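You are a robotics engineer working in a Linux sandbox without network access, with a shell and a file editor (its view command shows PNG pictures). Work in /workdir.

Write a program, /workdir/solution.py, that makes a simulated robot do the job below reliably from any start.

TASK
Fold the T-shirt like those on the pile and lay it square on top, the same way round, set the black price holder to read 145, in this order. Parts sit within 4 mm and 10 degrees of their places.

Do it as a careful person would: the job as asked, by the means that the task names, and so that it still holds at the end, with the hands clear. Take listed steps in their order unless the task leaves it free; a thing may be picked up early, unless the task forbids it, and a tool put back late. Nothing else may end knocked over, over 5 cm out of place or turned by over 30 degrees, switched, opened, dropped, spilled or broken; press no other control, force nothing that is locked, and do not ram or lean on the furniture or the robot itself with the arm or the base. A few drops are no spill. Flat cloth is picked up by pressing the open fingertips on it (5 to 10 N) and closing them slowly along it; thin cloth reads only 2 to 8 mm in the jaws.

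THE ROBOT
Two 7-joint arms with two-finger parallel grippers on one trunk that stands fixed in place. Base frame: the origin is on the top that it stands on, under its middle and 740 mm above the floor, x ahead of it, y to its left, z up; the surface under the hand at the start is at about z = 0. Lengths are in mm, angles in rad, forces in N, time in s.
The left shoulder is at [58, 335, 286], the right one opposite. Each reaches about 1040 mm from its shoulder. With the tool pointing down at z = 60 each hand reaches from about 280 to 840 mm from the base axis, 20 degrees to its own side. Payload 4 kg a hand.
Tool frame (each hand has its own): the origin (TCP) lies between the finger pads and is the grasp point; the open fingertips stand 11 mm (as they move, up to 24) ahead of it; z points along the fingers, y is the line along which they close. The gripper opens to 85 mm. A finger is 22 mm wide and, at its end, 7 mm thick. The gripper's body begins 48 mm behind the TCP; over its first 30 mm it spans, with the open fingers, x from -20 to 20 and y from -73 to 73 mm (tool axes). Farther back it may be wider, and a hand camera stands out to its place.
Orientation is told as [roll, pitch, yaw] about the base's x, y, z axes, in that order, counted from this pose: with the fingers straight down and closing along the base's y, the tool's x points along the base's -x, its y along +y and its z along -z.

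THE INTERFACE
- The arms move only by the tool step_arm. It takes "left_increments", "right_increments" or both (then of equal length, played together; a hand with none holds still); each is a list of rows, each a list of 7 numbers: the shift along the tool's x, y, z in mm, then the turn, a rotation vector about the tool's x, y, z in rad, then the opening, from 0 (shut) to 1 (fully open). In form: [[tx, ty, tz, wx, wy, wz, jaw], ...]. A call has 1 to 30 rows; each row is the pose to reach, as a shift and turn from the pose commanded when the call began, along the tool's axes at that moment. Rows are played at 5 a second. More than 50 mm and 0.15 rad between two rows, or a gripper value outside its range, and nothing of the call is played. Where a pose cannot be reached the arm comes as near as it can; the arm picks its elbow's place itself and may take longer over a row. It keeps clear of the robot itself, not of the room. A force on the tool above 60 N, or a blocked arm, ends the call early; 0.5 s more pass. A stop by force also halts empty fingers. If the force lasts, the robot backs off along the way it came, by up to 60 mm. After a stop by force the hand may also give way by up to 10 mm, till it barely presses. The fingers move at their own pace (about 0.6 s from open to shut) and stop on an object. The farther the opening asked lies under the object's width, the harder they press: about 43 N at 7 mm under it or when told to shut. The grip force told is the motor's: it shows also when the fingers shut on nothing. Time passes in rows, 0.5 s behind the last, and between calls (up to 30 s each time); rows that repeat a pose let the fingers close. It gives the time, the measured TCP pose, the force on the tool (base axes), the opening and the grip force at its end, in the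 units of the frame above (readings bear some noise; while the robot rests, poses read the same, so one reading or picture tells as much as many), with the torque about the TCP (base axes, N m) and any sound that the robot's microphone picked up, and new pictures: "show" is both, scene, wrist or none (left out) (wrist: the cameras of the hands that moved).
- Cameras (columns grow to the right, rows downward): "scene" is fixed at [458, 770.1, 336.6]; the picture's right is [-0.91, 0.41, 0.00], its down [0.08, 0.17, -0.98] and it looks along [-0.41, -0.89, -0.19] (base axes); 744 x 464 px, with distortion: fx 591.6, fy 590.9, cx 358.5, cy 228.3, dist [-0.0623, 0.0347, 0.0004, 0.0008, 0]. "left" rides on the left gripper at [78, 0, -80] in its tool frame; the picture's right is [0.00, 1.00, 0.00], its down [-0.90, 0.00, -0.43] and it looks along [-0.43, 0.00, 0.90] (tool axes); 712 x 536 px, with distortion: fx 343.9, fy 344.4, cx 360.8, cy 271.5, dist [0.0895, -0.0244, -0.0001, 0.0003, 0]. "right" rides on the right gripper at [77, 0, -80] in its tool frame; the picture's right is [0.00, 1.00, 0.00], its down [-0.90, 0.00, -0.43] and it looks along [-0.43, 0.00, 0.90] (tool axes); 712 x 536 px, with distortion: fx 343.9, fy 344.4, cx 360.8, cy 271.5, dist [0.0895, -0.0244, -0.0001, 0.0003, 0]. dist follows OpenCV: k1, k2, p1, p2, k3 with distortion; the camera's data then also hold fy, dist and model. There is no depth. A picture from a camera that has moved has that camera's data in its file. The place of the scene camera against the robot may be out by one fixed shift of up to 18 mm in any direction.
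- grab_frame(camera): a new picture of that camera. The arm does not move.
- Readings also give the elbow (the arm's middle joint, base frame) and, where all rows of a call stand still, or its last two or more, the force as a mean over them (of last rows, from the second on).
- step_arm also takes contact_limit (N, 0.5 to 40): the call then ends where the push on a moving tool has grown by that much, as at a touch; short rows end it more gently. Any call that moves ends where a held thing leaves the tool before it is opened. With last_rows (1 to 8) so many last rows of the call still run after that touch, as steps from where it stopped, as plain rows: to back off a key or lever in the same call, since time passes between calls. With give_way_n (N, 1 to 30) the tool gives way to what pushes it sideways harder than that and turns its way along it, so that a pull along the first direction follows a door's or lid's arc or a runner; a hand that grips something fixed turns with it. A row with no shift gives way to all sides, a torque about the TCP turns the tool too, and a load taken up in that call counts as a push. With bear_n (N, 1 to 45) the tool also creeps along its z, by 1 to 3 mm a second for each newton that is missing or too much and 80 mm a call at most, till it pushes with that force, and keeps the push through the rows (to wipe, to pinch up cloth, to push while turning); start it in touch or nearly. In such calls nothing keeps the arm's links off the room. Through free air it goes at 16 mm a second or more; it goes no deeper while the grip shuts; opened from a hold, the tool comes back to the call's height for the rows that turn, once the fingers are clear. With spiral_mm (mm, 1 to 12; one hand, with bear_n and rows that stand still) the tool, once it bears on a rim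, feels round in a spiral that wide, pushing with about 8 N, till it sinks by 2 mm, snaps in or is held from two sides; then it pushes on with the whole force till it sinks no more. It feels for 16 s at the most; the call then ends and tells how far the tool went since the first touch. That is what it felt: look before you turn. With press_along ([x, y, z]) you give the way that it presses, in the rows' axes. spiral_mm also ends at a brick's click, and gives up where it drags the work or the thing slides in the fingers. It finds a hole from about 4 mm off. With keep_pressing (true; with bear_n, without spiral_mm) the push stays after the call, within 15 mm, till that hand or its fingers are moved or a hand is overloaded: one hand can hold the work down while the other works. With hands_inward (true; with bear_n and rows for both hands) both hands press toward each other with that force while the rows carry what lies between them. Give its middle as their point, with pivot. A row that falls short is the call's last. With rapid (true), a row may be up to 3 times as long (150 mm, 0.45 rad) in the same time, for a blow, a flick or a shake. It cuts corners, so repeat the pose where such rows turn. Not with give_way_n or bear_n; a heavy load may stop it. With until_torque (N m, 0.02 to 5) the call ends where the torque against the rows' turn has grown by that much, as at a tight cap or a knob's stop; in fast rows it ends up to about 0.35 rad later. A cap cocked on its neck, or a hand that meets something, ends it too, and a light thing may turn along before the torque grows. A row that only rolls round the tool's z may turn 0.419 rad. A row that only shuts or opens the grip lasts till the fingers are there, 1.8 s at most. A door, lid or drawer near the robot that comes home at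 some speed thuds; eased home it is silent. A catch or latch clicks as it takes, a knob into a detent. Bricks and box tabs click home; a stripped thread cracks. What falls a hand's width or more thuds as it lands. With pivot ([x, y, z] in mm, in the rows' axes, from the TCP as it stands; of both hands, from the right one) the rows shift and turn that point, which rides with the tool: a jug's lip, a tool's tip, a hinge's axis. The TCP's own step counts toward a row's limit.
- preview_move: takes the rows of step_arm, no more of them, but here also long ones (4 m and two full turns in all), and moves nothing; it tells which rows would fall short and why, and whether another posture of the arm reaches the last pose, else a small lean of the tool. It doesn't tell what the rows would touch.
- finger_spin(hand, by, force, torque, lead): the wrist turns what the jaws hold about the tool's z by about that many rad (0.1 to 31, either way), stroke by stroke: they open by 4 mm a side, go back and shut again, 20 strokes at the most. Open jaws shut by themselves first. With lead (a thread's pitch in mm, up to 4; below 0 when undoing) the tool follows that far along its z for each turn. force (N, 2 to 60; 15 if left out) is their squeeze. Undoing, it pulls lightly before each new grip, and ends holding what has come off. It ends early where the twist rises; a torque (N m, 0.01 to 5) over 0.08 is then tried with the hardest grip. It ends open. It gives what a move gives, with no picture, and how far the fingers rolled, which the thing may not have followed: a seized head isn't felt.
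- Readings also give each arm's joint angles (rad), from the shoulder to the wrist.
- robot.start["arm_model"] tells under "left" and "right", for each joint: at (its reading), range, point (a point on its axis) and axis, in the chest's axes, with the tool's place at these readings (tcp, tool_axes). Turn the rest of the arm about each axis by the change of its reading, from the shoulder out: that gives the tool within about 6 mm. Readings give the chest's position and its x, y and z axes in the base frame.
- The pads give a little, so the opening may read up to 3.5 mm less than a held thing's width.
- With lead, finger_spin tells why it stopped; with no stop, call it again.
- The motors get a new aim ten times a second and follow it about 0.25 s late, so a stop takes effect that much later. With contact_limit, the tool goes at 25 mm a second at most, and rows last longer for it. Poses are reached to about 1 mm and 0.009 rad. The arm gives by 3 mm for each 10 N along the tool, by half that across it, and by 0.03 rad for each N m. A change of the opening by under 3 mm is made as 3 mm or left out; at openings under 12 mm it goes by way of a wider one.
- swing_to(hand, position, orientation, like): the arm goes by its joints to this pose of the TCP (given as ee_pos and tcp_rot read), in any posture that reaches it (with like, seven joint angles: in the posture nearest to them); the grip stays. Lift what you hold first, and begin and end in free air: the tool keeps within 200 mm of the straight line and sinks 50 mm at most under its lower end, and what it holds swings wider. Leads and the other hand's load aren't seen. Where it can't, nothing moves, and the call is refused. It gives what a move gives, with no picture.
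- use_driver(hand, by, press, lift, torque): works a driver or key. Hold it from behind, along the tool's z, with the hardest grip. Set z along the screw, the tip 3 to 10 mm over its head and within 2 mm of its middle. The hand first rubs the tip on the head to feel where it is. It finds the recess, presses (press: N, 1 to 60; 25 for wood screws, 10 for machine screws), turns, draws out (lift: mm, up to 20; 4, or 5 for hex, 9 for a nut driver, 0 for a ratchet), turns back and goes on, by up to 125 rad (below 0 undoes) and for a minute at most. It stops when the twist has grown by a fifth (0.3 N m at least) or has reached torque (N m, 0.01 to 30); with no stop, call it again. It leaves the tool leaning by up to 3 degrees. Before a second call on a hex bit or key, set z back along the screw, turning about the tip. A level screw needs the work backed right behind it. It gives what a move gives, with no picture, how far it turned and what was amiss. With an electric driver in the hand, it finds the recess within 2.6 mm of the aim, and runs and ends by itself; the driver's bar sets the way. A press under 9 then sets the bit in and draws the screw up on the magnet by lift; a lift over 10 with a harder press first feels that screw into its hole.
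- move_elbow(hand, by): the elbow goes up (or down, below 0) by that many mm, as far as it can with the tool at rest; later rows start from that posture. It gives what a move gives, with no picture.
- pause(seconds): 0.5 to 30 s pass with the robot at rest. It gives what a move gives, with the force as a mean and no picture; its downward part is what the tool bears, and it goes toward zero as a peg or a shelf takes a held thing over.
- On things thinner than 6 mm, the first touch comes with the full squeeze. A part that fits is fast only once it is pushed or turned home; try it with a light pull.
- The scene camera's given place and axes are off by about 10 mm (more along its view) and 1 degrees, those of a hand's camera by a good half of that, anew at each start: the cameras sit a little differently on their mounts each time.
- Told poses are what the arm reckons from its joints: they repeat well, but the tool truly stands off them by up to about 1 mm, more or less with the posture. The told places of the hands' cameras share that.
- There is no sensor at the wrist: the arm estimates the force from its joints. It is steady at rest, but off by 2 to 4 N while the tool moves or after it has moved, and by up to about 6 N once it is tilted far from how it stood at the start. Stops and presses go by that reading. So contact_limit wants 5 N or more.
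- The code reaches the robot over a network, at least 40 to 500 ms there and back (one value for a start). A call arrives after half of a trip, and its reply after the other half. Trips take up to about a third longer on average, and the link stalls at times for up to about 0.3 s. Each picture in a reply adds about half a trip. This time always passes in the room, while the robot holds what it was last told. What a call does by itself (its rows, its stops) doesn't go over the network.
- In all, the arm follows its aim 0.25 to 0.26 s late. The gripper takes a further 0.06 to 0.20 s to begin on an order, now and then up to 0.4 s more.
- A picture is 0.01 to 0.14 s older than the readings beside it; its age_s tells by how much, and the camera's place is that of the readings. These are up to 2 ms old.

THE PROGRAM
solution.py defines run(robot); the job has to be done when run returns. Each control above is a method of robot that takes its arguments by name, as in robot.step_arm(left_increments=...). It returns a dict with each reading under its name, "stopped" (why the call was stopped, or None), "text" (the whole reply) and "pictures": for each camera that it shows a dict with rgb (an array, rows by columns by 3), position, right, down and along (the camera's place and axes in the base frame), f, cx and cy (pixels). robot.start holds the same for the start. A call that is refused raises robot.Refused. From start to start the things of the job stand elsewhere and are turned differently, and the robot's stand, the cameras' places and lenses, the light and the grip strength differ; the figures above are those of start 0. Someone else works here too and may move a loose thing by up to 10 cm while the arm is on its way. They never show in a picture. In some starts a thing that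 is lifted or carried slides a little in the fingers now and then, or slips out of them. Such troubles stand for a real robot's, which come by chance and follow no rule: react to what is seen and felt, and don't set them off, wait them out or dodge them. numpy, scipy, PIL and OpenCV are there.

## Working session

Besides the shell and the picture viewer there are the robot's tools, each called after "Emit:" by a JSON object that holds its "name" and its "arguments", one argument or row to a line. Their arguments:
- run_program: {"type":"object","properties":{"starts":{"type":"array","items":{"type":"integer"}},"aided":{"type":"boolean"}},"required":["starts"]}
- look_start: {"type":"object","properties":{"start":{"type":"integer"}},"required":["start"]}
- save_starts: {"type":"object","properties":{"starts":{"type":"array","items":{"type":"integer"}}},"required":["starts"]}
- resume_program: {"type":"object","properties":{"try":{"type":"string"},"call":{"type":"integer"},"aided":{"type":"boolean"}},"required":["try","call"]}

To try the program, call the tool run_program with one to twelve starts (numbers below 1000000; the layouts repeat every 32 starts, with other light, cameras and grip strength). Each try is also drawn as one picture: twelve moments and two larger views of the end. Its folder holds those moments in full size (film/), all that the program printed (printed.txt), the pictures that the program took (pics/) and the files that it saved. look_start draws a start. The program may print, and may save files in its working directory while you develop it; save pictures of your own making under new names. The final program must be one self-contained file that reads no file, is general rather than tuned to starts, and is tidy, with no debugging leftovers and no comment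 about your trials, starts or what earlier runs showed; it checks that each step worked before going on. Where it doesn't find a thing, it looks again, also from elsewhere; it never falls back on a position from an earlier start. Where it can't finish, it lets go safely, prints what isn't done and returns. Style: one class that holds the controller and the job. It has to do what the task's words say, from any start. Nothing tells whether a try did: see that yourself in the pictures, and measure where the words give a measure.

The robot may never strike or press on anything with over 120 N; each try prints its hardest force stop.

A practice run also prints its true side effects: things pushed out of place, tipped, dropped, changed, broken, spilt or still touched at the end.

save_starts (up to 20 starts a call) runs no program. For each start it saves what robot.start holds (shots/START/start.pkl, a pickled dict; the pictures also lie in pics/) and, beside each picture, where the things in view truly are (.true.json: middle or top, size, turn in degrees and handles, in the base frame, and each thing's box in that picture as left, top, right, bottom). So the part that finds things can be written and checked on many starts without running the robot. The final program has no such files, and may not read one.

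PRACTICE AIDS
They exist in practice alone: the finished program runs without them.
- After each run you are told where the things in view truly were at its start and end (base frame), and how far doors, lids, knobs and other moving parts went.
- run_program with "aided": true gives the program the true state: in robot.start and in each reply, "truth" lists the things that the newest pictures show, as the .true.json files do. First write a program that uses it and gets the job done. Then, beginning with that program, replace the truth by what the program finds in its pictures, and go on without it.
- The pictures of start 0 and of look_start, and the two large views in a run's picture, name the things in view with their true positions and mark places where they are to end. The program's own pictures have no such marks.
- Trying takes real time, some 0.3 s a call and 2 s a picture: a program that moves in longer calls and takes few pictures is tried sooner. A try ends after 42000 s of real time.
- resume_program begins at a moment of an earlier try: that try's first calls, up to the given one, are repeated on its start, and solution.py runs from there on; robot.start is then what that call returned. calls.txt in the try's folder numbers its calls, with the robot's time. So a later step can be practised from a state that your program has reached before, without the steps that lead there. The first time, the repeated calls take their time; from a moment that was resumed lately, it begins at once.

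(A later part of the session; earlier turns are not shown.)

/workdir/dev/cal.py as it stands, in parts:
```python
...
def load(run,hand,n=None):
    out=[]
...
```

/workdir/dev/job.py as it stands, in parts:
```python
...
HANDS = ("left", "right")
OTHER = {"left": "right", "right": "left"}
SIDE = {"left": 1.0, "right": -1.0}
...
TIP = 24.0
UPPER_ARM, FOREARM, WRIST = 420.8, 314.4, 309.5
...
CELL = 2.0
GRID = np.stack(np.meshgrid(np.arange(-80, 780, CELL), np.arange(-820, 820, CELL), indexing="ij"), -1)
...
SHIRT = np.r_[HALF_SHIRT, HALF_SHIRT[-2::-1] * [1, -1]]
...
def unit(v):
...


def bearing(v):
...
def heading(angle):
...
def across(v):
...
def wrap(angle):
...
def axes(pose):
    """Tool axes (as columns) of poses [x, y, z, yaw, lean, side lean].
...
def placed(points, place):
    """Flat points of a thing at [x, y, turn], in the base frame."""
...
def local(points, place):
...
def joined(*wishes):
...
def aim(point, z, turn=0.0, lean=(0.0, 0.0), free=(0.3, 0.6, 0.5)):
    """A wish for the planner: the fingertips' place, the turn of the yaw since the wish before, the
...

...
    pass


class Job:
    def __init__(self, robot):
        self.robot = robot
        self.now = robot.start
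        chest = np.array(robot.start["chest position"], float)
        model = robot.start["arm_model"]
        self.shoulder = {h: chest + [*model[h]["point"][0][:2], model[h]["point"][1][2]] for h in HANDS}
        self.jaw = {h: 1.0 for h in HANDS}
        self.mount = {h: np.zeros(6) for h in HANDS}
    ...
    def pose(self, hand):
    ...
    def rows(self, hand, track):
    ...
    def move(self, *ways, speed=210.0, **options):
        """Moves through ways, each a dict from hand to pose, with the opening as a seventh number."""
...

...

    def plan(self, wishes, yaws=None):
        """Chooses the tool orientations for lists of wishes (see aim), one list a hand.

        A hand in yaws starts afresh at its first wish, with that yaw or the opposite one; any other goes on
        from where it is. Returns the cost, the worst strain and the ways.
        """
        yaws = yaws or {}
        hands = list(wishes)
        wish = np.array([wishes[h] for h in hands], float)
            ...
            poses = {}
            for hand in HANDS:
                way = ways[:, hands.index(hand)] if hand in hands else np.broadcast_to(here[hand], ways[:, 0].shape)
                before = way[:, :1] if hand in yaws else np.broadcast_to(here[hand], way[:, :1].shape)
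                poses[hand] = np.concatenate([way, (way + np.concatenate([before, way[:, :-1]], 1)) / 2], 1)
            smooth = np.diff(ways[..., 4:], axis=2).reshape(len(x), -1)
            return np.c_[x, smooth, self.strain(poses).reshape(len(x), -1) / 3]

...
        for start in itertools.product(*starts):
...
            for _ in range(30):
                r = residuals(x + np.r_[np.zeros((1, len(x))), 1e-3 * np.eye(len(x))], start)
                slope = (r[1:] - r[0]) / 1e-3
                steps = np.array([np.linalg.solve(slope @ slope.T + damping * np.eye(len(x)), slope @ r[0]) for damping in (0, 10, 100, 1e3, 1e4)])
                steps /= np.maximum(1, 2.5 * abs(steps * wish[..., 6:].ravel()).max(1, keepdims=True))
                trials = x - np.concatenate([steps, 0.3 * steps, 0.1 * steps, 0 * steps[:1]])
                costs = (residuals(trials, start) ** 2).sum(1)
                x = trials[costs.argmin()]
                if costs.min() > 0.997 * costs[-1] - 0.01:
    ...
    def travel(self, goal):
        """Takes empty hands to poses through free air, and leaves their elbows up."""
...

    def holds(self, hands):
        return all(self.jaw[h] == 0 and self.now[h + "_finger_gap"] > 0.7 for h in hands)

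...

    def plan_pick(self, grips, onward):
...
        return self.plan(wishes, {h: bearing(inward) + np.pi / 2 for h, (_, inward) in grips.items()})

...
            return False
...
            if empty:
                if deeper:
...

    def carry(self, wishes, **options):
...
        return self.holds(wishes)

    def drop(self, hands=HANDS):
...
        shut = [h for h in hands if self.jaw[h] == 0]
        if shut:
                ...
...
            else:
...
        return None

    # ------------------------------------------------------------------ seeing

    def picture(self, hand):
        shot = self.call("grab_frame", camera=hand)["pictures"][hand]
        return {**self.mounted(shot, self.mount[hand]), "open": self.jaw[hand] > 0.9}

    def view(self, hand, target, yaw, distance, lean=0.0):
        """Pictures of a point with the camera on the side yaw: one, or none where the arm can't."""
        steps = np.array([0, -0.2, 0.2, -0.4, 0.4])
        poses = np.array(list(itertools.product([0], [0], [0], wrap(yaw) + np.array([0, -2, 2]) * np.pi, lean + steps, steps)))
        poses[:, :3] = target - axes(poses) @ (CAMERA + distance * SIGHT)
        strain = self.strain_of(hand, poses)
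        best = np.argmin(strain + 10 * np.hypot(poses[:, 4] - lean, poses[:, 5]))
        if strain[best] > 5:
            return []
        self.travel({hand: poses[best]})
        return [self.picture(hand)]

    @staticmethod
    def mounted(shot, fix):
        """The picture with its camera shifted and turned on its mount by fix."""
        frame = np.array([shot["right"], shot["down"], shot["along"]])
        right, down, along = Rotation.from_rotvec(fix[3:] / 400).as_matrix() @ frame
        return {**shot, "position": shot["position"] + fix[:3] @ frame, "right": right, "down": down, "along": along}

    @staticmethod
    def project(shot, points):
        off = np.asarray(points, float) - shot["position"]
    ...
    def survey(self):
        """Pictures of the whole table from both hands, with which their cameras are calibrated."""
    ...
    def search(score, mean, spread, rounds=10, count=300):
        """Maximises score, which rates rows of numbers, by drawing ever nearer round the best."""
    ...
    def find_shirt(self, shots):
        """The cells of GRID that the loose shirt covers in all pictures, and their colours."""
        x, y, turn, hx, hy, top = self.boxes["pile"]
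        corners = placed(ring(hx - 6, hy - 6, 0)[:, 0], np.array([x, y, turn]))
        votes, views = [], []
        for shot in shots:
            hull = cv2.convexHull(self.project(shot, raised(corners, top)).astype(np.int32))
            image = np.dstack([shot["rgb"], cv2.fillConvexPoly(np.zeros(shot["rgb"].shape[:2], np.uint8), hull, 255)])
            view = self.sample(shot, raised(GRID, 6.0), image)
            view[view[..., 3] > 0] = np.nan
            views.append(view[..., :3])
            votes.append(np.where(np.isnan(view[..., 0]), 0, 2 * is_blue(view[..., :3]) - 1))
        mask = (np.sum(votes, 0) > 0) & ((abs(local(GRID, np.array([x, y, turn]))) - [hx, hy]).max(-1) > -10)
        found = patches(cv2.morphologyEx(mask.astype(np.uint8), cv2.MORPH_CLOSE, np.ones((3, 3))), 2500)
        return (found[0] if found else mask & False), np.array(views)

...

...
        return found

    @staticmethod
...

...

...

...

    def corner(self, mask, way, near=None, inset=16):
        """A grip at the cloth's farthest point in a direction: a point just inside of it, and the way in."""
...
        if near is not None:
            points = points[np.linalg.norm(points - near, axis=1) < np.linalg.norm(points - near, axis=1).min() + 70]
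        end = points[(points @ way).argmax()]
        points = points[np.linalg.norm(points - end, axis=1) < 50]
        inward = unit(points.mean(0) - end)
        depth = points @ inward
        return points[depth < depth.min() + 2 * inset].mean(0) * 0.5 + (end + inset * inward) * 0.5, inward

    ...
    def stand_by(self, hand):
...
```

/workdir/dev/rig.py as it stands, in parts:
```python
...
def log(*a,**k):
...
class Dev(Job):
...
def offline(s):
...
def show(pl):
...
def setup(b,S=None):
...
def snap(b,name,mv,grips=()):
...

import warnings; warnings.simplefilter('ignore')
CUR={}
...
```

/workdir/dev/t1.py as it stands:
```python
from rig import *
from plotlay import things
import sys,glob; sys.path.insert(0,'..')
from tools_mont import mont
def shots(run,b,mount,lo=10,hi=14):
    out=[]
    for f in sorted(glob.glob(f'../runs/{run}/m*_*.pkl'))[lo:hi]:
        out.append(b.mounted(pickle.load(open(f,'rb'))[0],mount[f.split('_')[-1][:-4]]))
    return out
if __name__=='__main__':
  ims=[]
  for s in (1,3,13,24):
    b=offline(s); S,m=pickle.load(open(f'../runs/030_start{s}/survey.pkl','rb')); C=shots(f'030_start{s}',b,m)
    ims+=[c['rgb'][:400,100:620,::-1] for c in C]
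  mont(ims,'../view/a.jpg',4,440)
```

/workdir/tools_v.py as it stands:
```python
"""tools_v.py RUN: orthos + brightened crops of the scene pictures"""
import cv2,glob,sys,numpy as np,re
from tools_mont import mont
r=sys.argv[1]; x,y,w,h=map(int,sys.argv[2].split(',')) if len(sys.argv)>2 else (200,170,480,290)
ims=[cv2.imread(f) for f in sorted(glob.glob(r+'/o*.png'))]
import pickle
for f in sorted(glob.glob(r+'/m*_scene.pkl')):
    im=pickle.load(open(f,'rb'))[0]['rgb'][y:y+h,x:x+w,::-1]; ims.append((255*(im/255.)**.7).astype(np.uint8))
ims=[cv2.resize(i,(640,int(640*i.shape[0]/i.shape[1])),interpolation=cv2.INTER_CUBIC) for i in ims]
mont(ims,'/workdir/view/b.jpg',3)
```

```bash
cd /workdir && cat last.sh; sh last.sh | cut -c1-220
```

```text
#!/bin/bash
r=$(ls -d runs/* | tail -1); python3 tools_v.py $r $1; echo $r; cut -c1-${W:-200} $r/log.txt | tail -${N:-30}
runs/032_start7
[1] grab t=None T=5  left
[2] step t=70.8 T=17 l[466,-222,13][-1.05,0.0,-0.0]F[-1,1,0]g34.4  
[3] step t=72.3 T=34 l[465,-223,2][-1.05,0.01,-0.0]F[0,2,3]g34.4  
[4] step t=73.9 T=50 l[466,-223,2][-1.05,0.01,-0.01]F[-1,3,7]g34.4  
clock: 73.9
left_ee_pos: [465.6, -222.5, 26.0]
left_tcp_rot: [0.007, 0.005, 2.089]
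left_contact_force: [-1.4, 2.9, 6.8]
left_mean force: [-1.14, 2.62, 5.85]
left_moment: [-0.15, 0.11, -0.01]
left_finger_gap: 34.4
left_grasp_force: 1.1
left_joint angles: [0.862, 1.196, -0.227, 0.74, 0.218, 1.218, 0.03]
left_elbow: [318.1, 37.0, 441.0]
right_ee_pos: [249.7, -414.6, 194.9]
right_tcp_rot: [0.0, 0.018, -3.012]
right_contact_force: [0.0, 0.8, -0.9]
right_mean force: [-0.05, 0.77, -0.89]
right_moment: [0.17, -0.05, 0.2]
right_finger_gap: 2.5
right_grasp_force: 43.8
right_joint angles: [-0.087, -0.108, 0.321, 2.363, 0.033, 0.866, 0.515]
right_elbow: [16.0, -332.0, 704.0]
left joints allow a turn about the tool's z of: [3.316, -3.316]
chest position: [-0.0, 0.1, 285.8]
chest axes: [[1.0, 0.0, 0.0001], [0.0, 1.0, 0.0], [-0.0001, 0.0, 1.0]]
[5] grab t=None T=53  left
[6] step t=77.0 T=84 l[465,-225,3][-1.06,0.01,-0.01]F[-2,1,7]g3.7  
[7] step t=78.3 T=98 l[465,-219,53][-1.05,-0.0,-0.0]F[-1,0,-1]g3.7  
[8] grab t=None T=101  leftTraceback (most recent call last):
  File "/workdir/tools_v.py", line 10, in <module>
    mont(ims,'/workdir/view/b.jpg',3)
    ~~~~^^^^^^^^^^^^^^^^^^^^^^^^^^^^^
  File "/workdir/tools_mont.py", line 5, in mont
    H=max(i.shape[0] for i in ims); W=max(i.shape[1] for i in ims)
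ValueError: max() iterable argument is empty
```

View /workdir/view/b.jpg

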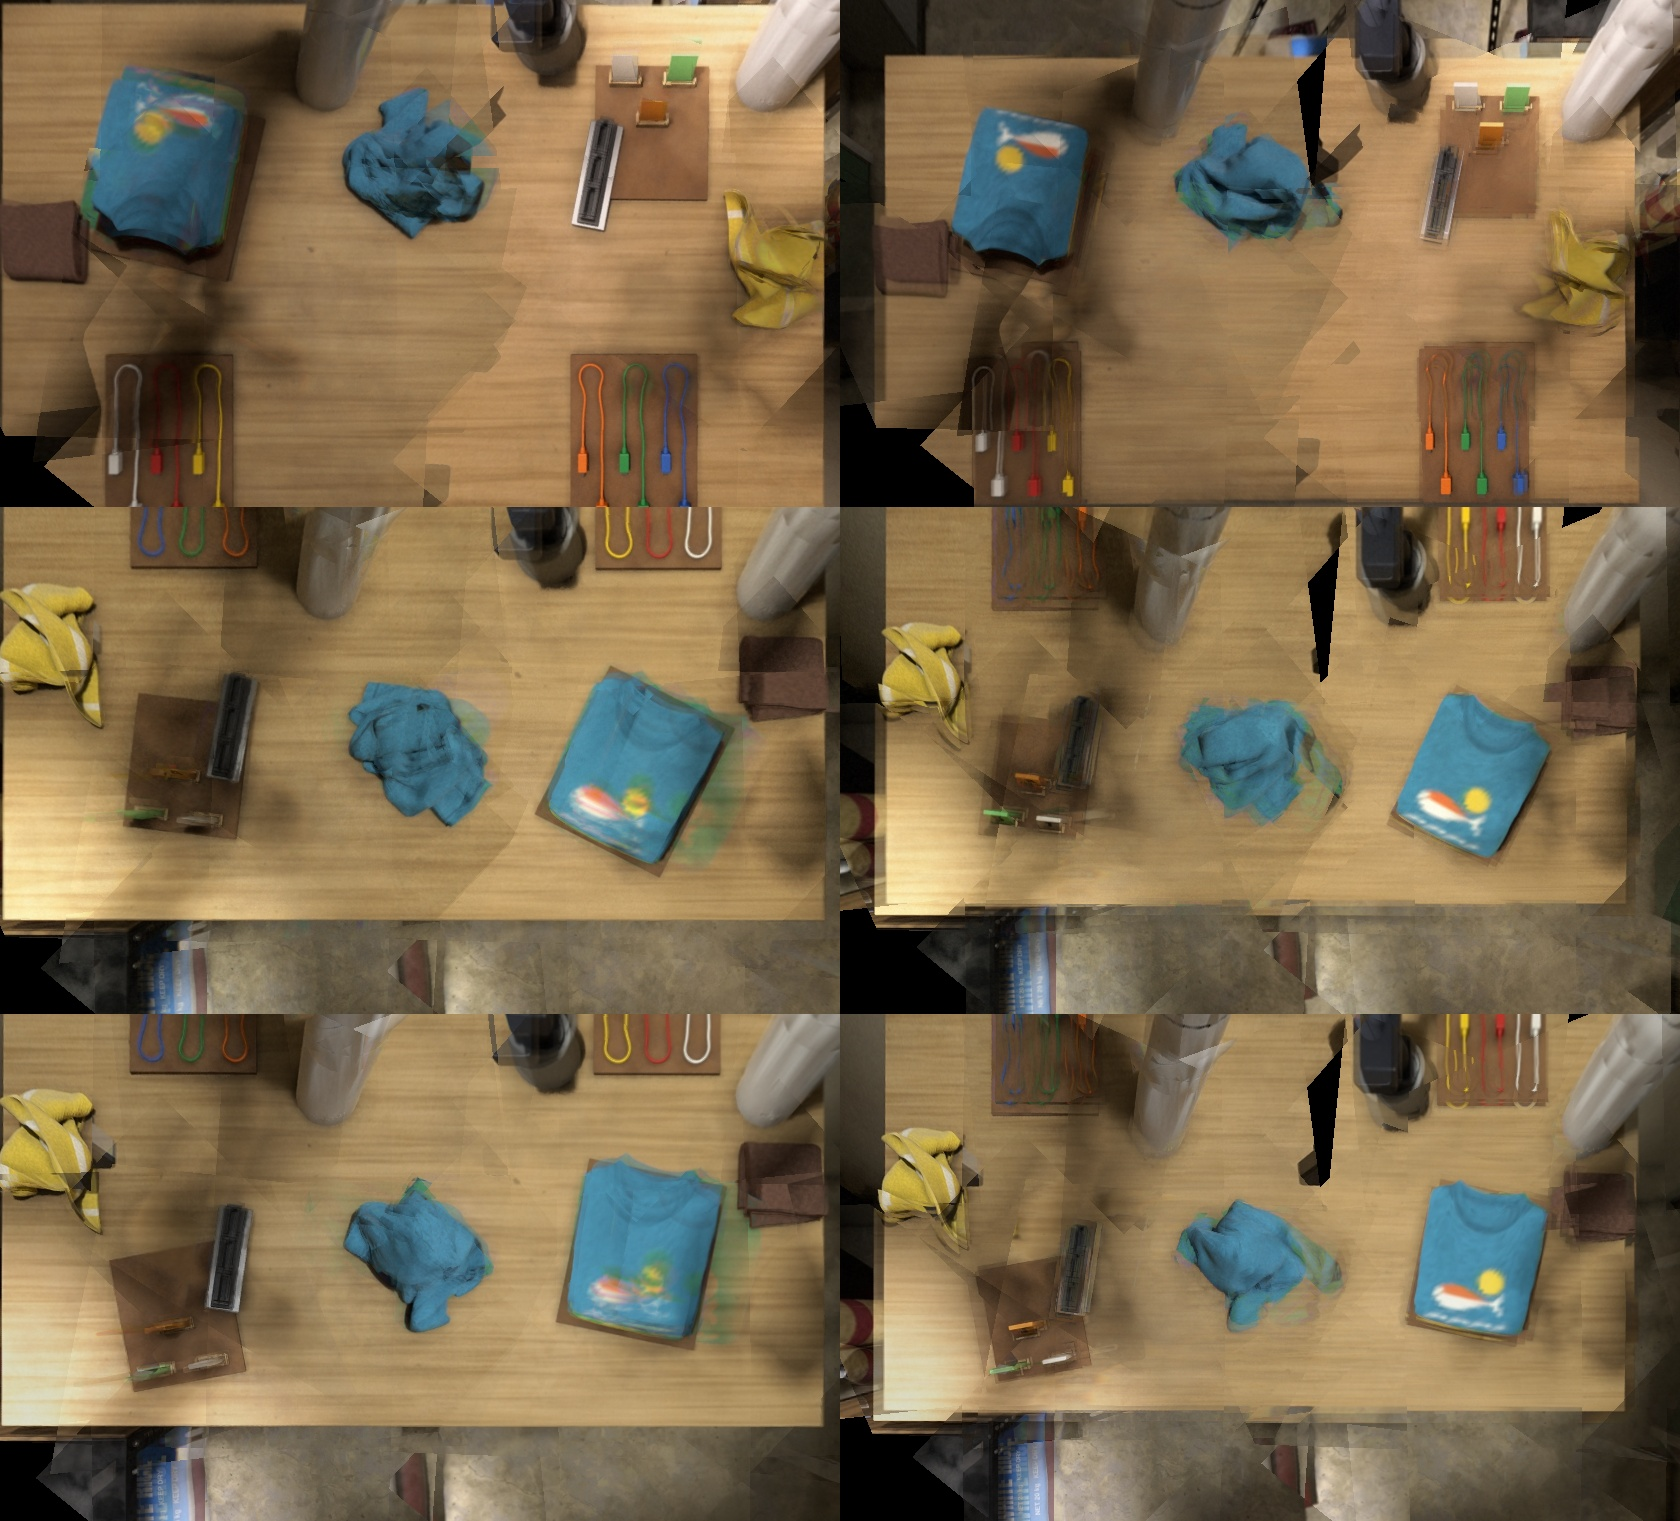

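```bash
cd /workdir
cd dev && python - <<'E'
s=open('job.py').read()
# planner first guess
s=s.replace('''            x = np.zeros(wish.size // 3)
''','''            facing = heading(np.array(start)[:, None] + np.cumsum(wish[..., 3], -1))
            x = np.stack([0 * facing[..., 0], (reaching * facing).sum(-1), (reaching * across(facing)).sum(-1)], -1)
            x = np.clip(x / wish[..., 6:], -2, 2).ravel()
''')
s=s.replace('''        best = None
        for start in itertools''','''        best, reaching = None, np.array([self.lean_to_reach(h, points) for h, points in zip(hands, wish)])
        for start in itertools''')
s=s.replace('''    def plan(self, wishes''','''    def lean_to_reach(self, hand, points):
        """The least lean, straight from or to the shoulder, that brings each point within the arm's reach."""
        off, tilt = points[:, :3] - self.shoulder[hand], np.linspace(-1.3, 1.3, 27)[:, None]
        out = np.linalg.norm(off[:, :2], axis=1) - (WRIST + TIP) * np.sin(tilt)
        span = np.hypot(out, off[:, 2] + (WRIST + TIP) * np.cos(tilt))
        return unit(off[:, :2]) * tilt[(20 * abs(tilt) + np.max([0 * out, 265 - span, span - 710, 150 - out], 0)).argmin(0)]

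    def plan(self, wishes''')
i=s.index("    def pinch(self"); j=s.index("    # ------------------------------------------------------------------ seeing\n")
s=s[:i]+'''    def holds(self, hands):
        return all(self.jaw[h] == 0 and self.now[h + "_finger_gap"] > 0.7 for h in hands)

    def pinch(self, way, opening):
        """Presses the open fingertips on cloth at the poses in way and shuts them slowly."""
        near = {h: np.r_[p[:3] - 8 * axes(p)[:, 2], p[3:6], opening] for h, p in way.items()}
        self.move({h: p + [0, 0, 22, 0, 0, 0, 0] for h, p in near.items()}, near)
        self.move(*[{h: self.pose(h) for h in way}] * 8, bear_n=8)
        self.move(*[{h: np.r_[self.pose(h), share * opening] for h in way} for share in (0.75, 0.5, 0.25, 0, 0)], bear_n=8)

    def plan_pick(self, grips, onward):
        """Plans pinches at grips (for each hand, a point and the way into the cloth) and the wishes after them."""
        wishes = {h: [aim(point, 80), aim(point, 0, free=(0.05, 0.6, 0.05)), *onward[h]] for h, (point, inward) in grips.items()}
        return self.plan(wishes, {h: bearing(inward) + np.pi / 2 for h, (_, inward) in grips.items()})

    def pick(self, grips, onward, opening=0.4):
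        """Pinches the cloth at grips, a little farther in where the jaws come up empty."""
        plan = self.plan_pick(grips, onward)
        note("pick", plan)
        if plan[1] > 30:
            return False
        hover, down = plan[2][:2]
        self.travel({h: np.r_[pose, opening] for h, pose in hover.items()})
        for deeper in (0, 9, 20):
            empty = [h for h in grips if not self.holds([h])]
            if empty:
                if deeper:
                    self.move({h: np.r_[hover[h], opening] for h in empty})
                self.pinch({h: down[h] + np.r_[deeper * grips[h][1], 0, 0, 0, 0] for h in empty}, opening)
        return self.holds(grips)

    def carry(self, wishes, **options):
        plan = self.plan(wishes)
        note("carry", plan)
        self.move(*plan[2], **options)
        return self.holds(wishes)

    def drop(self, hands=HANDS):
        """Opens those of the hands that are shut and takes them up."""
        shut = [h for h in hands if self.jaw[h] == 0]
        if shut:
            self.grip(shut, 0.4)
            self.carry({h: [aim(self.pose(h), self.pose(h)[2] + 90)] for h in shut})

    def put_down(self):
        """Lowers whatever cloth is still held onto the lane, and lets go."""
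        holding = [h for h in HANDS if self.holds([h]) and self.pose(h)[2] > 130]
        self.drop([h for h in HANDS if not self.holds([h])])
        if len(holding) == 1:
            self.stand_by(OTHER[holding[0]])
        if holding:
            self.carry({h: [aim([x, self.lane + SIDE[h] * (120 * len(holding) - 120)], z) for x, z in ((400, self.pose(h)[2]), (330, 110))] for h in holding})
        self.drop()

    def clearance(self, point):
        """The lowest height at which fingertips pass over the things near a point."""
        return max([0] + [box[5] + 30 for box in self.boxes.values() if box[5] < 200 and (abs(local(point, np.array(box[:3]))) - box[3:5]).max() < 28])

    def pair(self, middle, turn, span, z, change=0.0):
        """Wishes for both hands, span apart round middle; turn is that of the line between them, from the y axis."""
        points = {h: middle + SIDE[h] * span / 2 * across(heading(turn)) for h in HANDS}
        return {h: [aim(point, max(z, self.clearance(point)), change)] for h, point in points.items()}

    def span(self):
        return np.linalg.norm(self.pose("left")[:3] - self.pose("right")[:3])

    def hoist(self, points, turn, z):
        """Wishes that take the cloth up from two points till it hangs over the lane, not quite taut."""
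        left, right = points["left"][:2], points["right"][:2]
        span, middle = np.linalg.norm(left - right) - 20, np.array([400, self.lane])
        change = turn - wrap(bearing(left - right) - np.pi / 2)
        first = {h: [aim(points[h][:2] + SIDE[h] * 10 * unit(right - left), points[h][2] + 70)] for h in HANDS}
        return joined(first, *[self.pair(middle + (1 - share) * ((left + right) / 2 - middle), turn - (1 - share) * change, span, height * z, change / 3)
                               for share, height in ((1 / 3, 0.6), (2 / 3, 0.9), (1, 1))])

    def stretch(self, most=570):
        """Draws the hands apart till the cloth is taut."""
        out = np.r_[unit(self.pose("left")[:3] - self.pose("right")[:3]) * (most - self.span()) / 2, 0, 0, 0]
        self.move({h: self.pose(h) + SIDE[h] * out for h in HANDS}, speed=60, contact_limit=5)
        return self.holds(HANDS)

    def lay(self, end, back, turn, drop):
        """Lays hanging cloth that long so that it trails from the hands at end along back, and lets go."""
        span = self.span() - 12
        steps = zip((1, 0.85, 0.6, 0.4, 0.2, 0), (1, 0.68, 0.42, 0.27, 0.13, 0), (0, 0, 0.3, 0.7, 1, 1))
        held = self.carry(joined(*[self.pair(end + way * back, turn, span - gather * max(span - 340, 0), 14 + height * (drop + 20))
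                                   for way, height, gather in steps]))
        self.put_down()
        return held

    def trail(self, hand, low):
        """Wishes that hang the shirt from one hand and draw it out over the table; the way to its far end."""
        start, end = np.array([520, self.lane - 80 * SIDE[hand]]), np.array([220, self.lane + 160 * SIDE[hand]])
        return [aim([400, self.lane], 400), aim(start, 590), aim(start + 0.15 * (end - start), 0.6 * 590 + 0.4 * low), aim(end, low)], unit(start - end)

    def hang_out(self, mask):
        """Hangs the shirt by one end, then by its lowest point, and lays it down held by the two farthest corners."""
        middle = GRID[mask].mean(0)
        grips = [self.corner(mask, way) for way in heading(np.arange(0, 6.28, 0.4))]
        grip = max(grips, key=lambda g: np.linalg.norm(g[0] - middle) - self.clearance(g[0]) - 3 * self.plan_pick({"right": g}, {"right": []})[1])
        for hand, low in (("right", 200), ("left", 280)):
            wishes, back = self.trail(hand, low)
            wishes = [aim(grip[0], 70), *wishes]
            if not self.pick({hand: grip}, {hand: wishes}, 0.5):
                return False
            self.drop([OTHER[hand]])
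            self.stand_by(OTHER[hand])
            if not self.carry({hand: wishes}):
                return False
            shots = [shot for x, y in ((380, 130), (520, 40)) for shot in self.glance({OTHER[hand]: (x, y)})]
            mask = self.find_shirt(shots)[0]
            if not mask.any():
                return False
            grip = self.corner(mask, back)
            note("trail", self.find_shirt(shots), [grip])
        if not self.pick({"right": grip}, {"right": [aim([400, self.lane - 200], 300)]}, 0.5):
            return False
        return self.spread(np.array([200, self.lane]), 310)

    def spread(self, end, drop, turn=0.0, back=None):
        """Lifts what both hands hold, draws it taut and lays it down."""
        if not self.carry(self.hoist({h: self.pose(h) for h in HANDS}, turn, drop + 45)) or not self.stretch():
            return False
        note("SPAN", self.span())
        return self.lay(end, np.array([min(drop + 80, 650 - end[0]), 0]) if back is None else back, turn, drop)

    def respread(self, grips, end, drop, turn=0.0, back=None):
        return self.pick(grips, self.hoist({h: np.r_[g[0], 0] for h, g in grips.items()}, turn, drop + 45)) and self.spread(end, drop, turn, back)

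    def spread_by_apex(self, mask):
        """Lays the shirt down anew by the corner that hung lowest and the farther of the two that were held."""
        apex = self.corner(mask, heading(0.0))
        ends = {h: self.corner(mask, unit([-1, SIDE[h]])) for h in HANDS}
        hand = max(HANDS, key=lambda h: np.linalg.norm(ends[h][0] - apex[0]))
        grips = {hand: ends[hand], OTHER[hand]: apex}
        note("apex", None, grips.values())
        return self.respread(grips, np.array([175, self.lane]), 345)

    def spread_by_hem(self, corners, face_up):
        """Lays the shirt face down by its hem. Where the hands would cross, it first gets a quarter turn."""
        grips = dict(zip(HANDS, corners[::-1] if face_up else corners))
        turn = wrap(bearing(grips["left"][0] - grips["right"][0]) - np.pi / 2)
        note("hem", None, corners)
        if abs(turn) > 1.85:
            quarter, end = -np.sign(turn) * np.pi / 2, np.array([375, self.lane + 80])
            if not self.respread({h: grips[OTHER[h]] for h in HANDS}, end, 412, quarter, np.array([0, -200])):
                return False
            mask = self.look()[0]
            ways = {h: -SIDE[h] * across(heading(quarter)) for h in HANDS}
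            grips = {h: self.corner(mask, unit(way + [0, 1]), end + 150 * way + [0, 15]) for h, way in ways.items()}
            note("quarter", None, grips.values())
        return self.respread(grips, np.array([self.hem_x + 12, self.lane]), 412)

    def lay_out(self):
        """Gets the shirt to lie flat on its face, with the collar away from the robot. Gives its place and outline."""
        spreads = 0
        for _ in range(9):
            mask, colours = self.look()
            place, corners = self.find_hem(mask)
            face_up = self.shows_print(mask, colours)
            note("state", (place, corners is not None, face_up, self.flatness(mask, place)))
            if corners and not face_up and abs(place[2]) < 0.2 and min(self.flatness(mask, place)) > 0.85:
                return place, mask
            if corners:
                spreads = int(self.spread_by_hem(corners, face_up))
            elif 0 < spreads < 3:
                spreads = (spreads + 1) * self.spread_by_apex(mask)
            else:
                spreads = int(self.hang_out(mask))
            self.put_down()
        return None

'''+s[j:]
i=s.index("    def look(self"); j=s.index("    @staticmethod\n    def corner")
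s=s[:i]+'''    def glance(self, spots):
        """Pictures of the lane from above, for each hand from an x and a distance to its side."""
        self.travel({h: np.array([x, self.lane + y * SIDE[h], 400, SIDE[h] * np.pi / 2, -0.12, 0, 1]) for h, (x, y) in spots.items()})
        return [self.picture(h) for h in spots]

    def look(self):
        found = self.find_shirt(self.glance({h: (370, 130) for h in HANDS}))
        note("look", found)
        return found

    @staticmethod
    def shape(points):
        """1 at the points that lie on the flat shirt, else 0."""
        drawn = cv2.fillPoly(np.zeros((600, 600), np.uint8), [(SHIRT + [100, 300]).astype(np.int32)[:, ::-1]], 1)
        index = np.clip(points + [100, 300], 0, 599).astype(int)
        return drawn[index[..., 0], index[..., 1]]

    def find_hem(self, mask):
        """The place of the flat shirt that covers the cloth best, and grips at its hem's corners if both lie open."""
        def weight(points):
            hem = np.clip(1 - points[..., 0] / 120, 0, 1) * (0.5 + abs(points[..., 1]) / 153)
            rim = (points[..., 0] > -25) & (points[..., 0] < 170) & (abs(points[..., 1]) < 178)
            return np.where(self.shape(points), 1 + hem, -2.0 * rim).astype(np.float32)

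        coarse, cells = mask[::4, ::4].astype(np.float32), 4 * CELL * (np.moveaxis(np.indices((81, 81)), 0, -1) - 40)
        angles = np.arange(0, 2 * np.pi, 0.1)
        scores = np.array([cv2.filter2D(coarse, -1, weight(local(cells, np.array([0, 0, a])) + [200, 0]), borderType=cv2.BORDER_CONSTANT) for a in angles])
        best = np.unravel_index(scores.argmax(), scores.shape)
        points = GRID[::2, ::2][mask[::2, ::2]]
        place = self.search(lambda places: np.array([weight(local(points, np.r_[p[:2], p[2]]) + [200, 0]).sum() for p in places]),
                            np.r_[GRID[::4, ::4][best[1:]], angles[best[0]]], [4, 4, 0.04], 4, 60)[0]
        place = np.r_[placed([-200, 0], place), wrap(place[2])]
        wanted = placed([[0, 153], [0, -153]], place)
        corners = [self.corner(mask, heading(place[2] + side * 0.75 * np.pi), near) for side, near in zip((1, -1), wanted)]
        body = mask[(abs(local(GRID, place) - [120, 0]) < [110, 140]).all(-1)].mean()
        off = max(np.linalg.norm(point - near) for (point, _), near in zip(corners, wanted))
        note("hemfit", (round(body, 2), round(off), mask.sum() * 4 / 125000), place)
        return place, corners if off < 62 and body > 0.88 else None

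    def flatness(self, mask, place):
        """Shares of the flat shirt's outline that are filled: each sleeve and shoulder, the collar and the body."""
        points = local(GRID, place)
        inside, x, y = self.shape(points) > 0, points[..., 0], points[..., 1]
        parts = [y > 165, y < -165, (x > 345) & (y > 60), (x > 345) & (y < -60), (x > 345) & (abs(y) < 60), x < 250]
        return np.array([mask[inside & part].mean() for part in parts]) + [0.4, 0.4, 0.25, 0.25, 0.2, -0.1]

    @staticmethod
    def shows_print(mask, colours):
        inner = cv2.erode(mask.astype(np.uint8), np.ones((9, 9))) > 0
        light = np.fmin.reduce(colours[:, inner, 0] / (colours[:, inner, 2] + 10))
        return (light > 0.85).sum() * CELL ** 2 > 500

'''+s[j:]
s=s.replace('''        mask = (np.sum(votes, 0) > 0) & (''','''        mask = (np.sum(votes, 0) > 0) & (''')
s=s.replace('''        points = GRID[mask]
        if near''','''        points = GRID[mask & (GRID[..., 0] < self.edge - 6)]
        if near''').replace('''    @staticmethod
    def corner(mask,''','''    def corner(self, mask,''')
s=s.replace('''class Job:''','''def note(*a):
    pass


class Job:''')
open('job.py','w').write(s)
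r=open('rig.py').read()
r+='''
import warnings; warnings.simplefilter('ignore')
CUR={}
def _note(kind,a=None,c=None):
    b=CUR.get('b')
    if kind in('pick','carry'):
        if a[1]>8 or kind=='pick': log(kind,show(a)[:260])
    elif kind in('look','trail'): snap(b,kind,a,c or ())
    elif kind in('apex','hem','quarter','grips'):
        log('DO',kind); f=f's{b.snaps:02d}.png'; im=cv2.imread(f); P=lambda p:(int((p[1]+820)/2)-125,int((p[0]+80)/2)-50)
        for p,n in c: cv2.line(im,P(p-17*n),P(p+17*n),(0,0,255),2)
        cv2.putText(im,kind,(100,12),0,.45,(255,255,0)); cv2.imwrite(f,im)
    elif kind=='hemfit':
        log('FIT',a)
        if b is not None and getattr(b,'snaps',0):
            f=f's{b.snaps:02d}.png'; im=cv2.imread(f); q=placed(SHIRT,c); cv2.polylines(im,[np.c_[(q[:,1]+820)/2-125,(q[:,0]+80)/2-50].astype(np.int32)],True,(0,255,0)); cv2.imwrite(f,im)
    else: log(kind.upper(),a)
job.note=_note
_init=Dev.__init__
def _i(s,robot): _init(s,robot); CUR['b']=s
Dev.__init__=_i
'''
open('rig.py','w').write(r)
E
cat > t2.py <<'E'
from t1 import *
b=offline(2); S,m=pickle.load(open('../runs/031_start2/survey.pkl','rb')); b.boxes={'stand':b.boxes['stand']}; setup(b,S)
P={'left':np.array([421,10,360,.69,0,0]),'right':np.array([422,-455,361,.09,0,0.])}
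b.pose=lambda h:P[h]
b.carry=lambda W:print(show(b.plan(W))); b.put_down=lambda:0
t=time.time(); b.lay(np.array([190,b.lane]),np.array([390,0]),0,310); print(time.time()-t)
def loadsnap(f):
    m,v,t,name=pickle.load(open(f,'rb')); V=np.full((len(v),)+m.shape+(3,),np.nan,np.float32); V[:,40:400,100:480]=v; return m,V,t
for s in (2,9):
  for k in (1,4,5):
    m,V,t=loadsnap(f'../runs/031_start{s}/s0{k}.pkl'); t0=time.time(); job.note=lambda *a:print(a[1],end=' '); p,c=b.find_hem(m); print(s,k,p,c and [g[0].round() for g in c],b.flatness(m,p),b.shows_print(m,V),round(time.time()-t0,1))
    if c:
        for G in (c,c[::-1]):
            g=dict(zip(HANDS,G)); t0=time.time(); print(wrap(bearing(G[0][0]-G[1][0])-np.pi/2).round(2),show(b.plan_pick(g,b.hoist({h:np.r_[x[0],0] for h,x in g.items()},0,457)))[:40],round(time.time()-t0,1))
E
python t2.py
```

```text
cost 0.5 worst 0.1 l [0.69,0.03,-0.08] [0.69,0.0,-0.0] [0.69,0.0,-0.0] [0.69,0.0,-0.0] [0.69,0.0,-0.0] [0.69,0.0,-0.0] ; r [0.09,-0.0,0.0] [0.09,-0.0,0.0] [0.09,-0.0,0.0] [0.09,-0.0,0.0] [0.09,-0.09,0.04] [0.09,-0.3,0.18]
0.06301665306091309
(np.float64(0.41), 127, np.float64(0.212128)) 2 1 [ 309.03 -279.91    2.28] None [0.4  0.4  0.25 0.25 0.2  0.24] False 0.1
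(np.float64(0.78), 58, np.float64(0.53216)) 2 4 [404.92 -81.33  -2.18] None [0.4  0.4  0.47 0.25 0.2  0.61] False 0.2
(np.float64(0.97), 29, np.float64(0.859648)) 2 5 [327.24 -66.27  -1.82] [array([ 451., -120.]), array([192., -46.])] [0.91 0.4  0.84 0.5  1.02 0.79] False 0.2
-1.85 cost 5.5 worst 3.9 l [-1.23,0.0,-0.0] [- 1.3
1.29 cost 3.5 worst 2.9 l [0.44,0.18,-0.0] [0 0.7
(np.float64(0.51), 118, np.float64(0.265024)) 9 1 [ 209.01 -139.73   -0.02] None [0.4  0.4  0.25 0.25 0.2  0.33] False 0.1
(np.float64(0.84), 23, np.float64(0.625216)) 9 4 [374.33 -78.52  -1.77] None [0.4  0.4  0.25 0.54 0.4  0.68] False 0.2
(np.float64(0.93), 76, np.float64(0.944416)) 9 5 [229.15 -58.67  -1.16] None [1.14 0.92 0.78 0.63 1.11 0.77] True 0.2
```

```bash
cd /workdir/dev && cat > exp.py <<'E'
from rig import *
def run(robot):
    b=Dev(robot); setup(b); r=b.lay_out(); log('RESULT',r and r[0])
E
cat > ../summ.sh <<'E'
#!/bin/bash
for d in $(ls -d /workdir/runs/$1_start* | sort -t t -k3 -n); do echo "== ${d##*start} $(grep -o 'T=[0-9]*' $d/log.txt | tail -1) $(grep -c 'out of reach' $d/log.txt)oor $(grep -cE 'left the|slipp|lost' $d/log.txt)slip" $(grep -E "^(${2:-DO|SPAN|RESULT})" $d/log.txt | sed -E 's/(\.[0-9]{2})[0-9]+/\1/g; s/np.float64//g' | tr '\n' ';'); grep -A12 Traceback $d/printed.txt | tail -4; done
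E
chmod +x ../summ.sh
```

```text
(no output)
```

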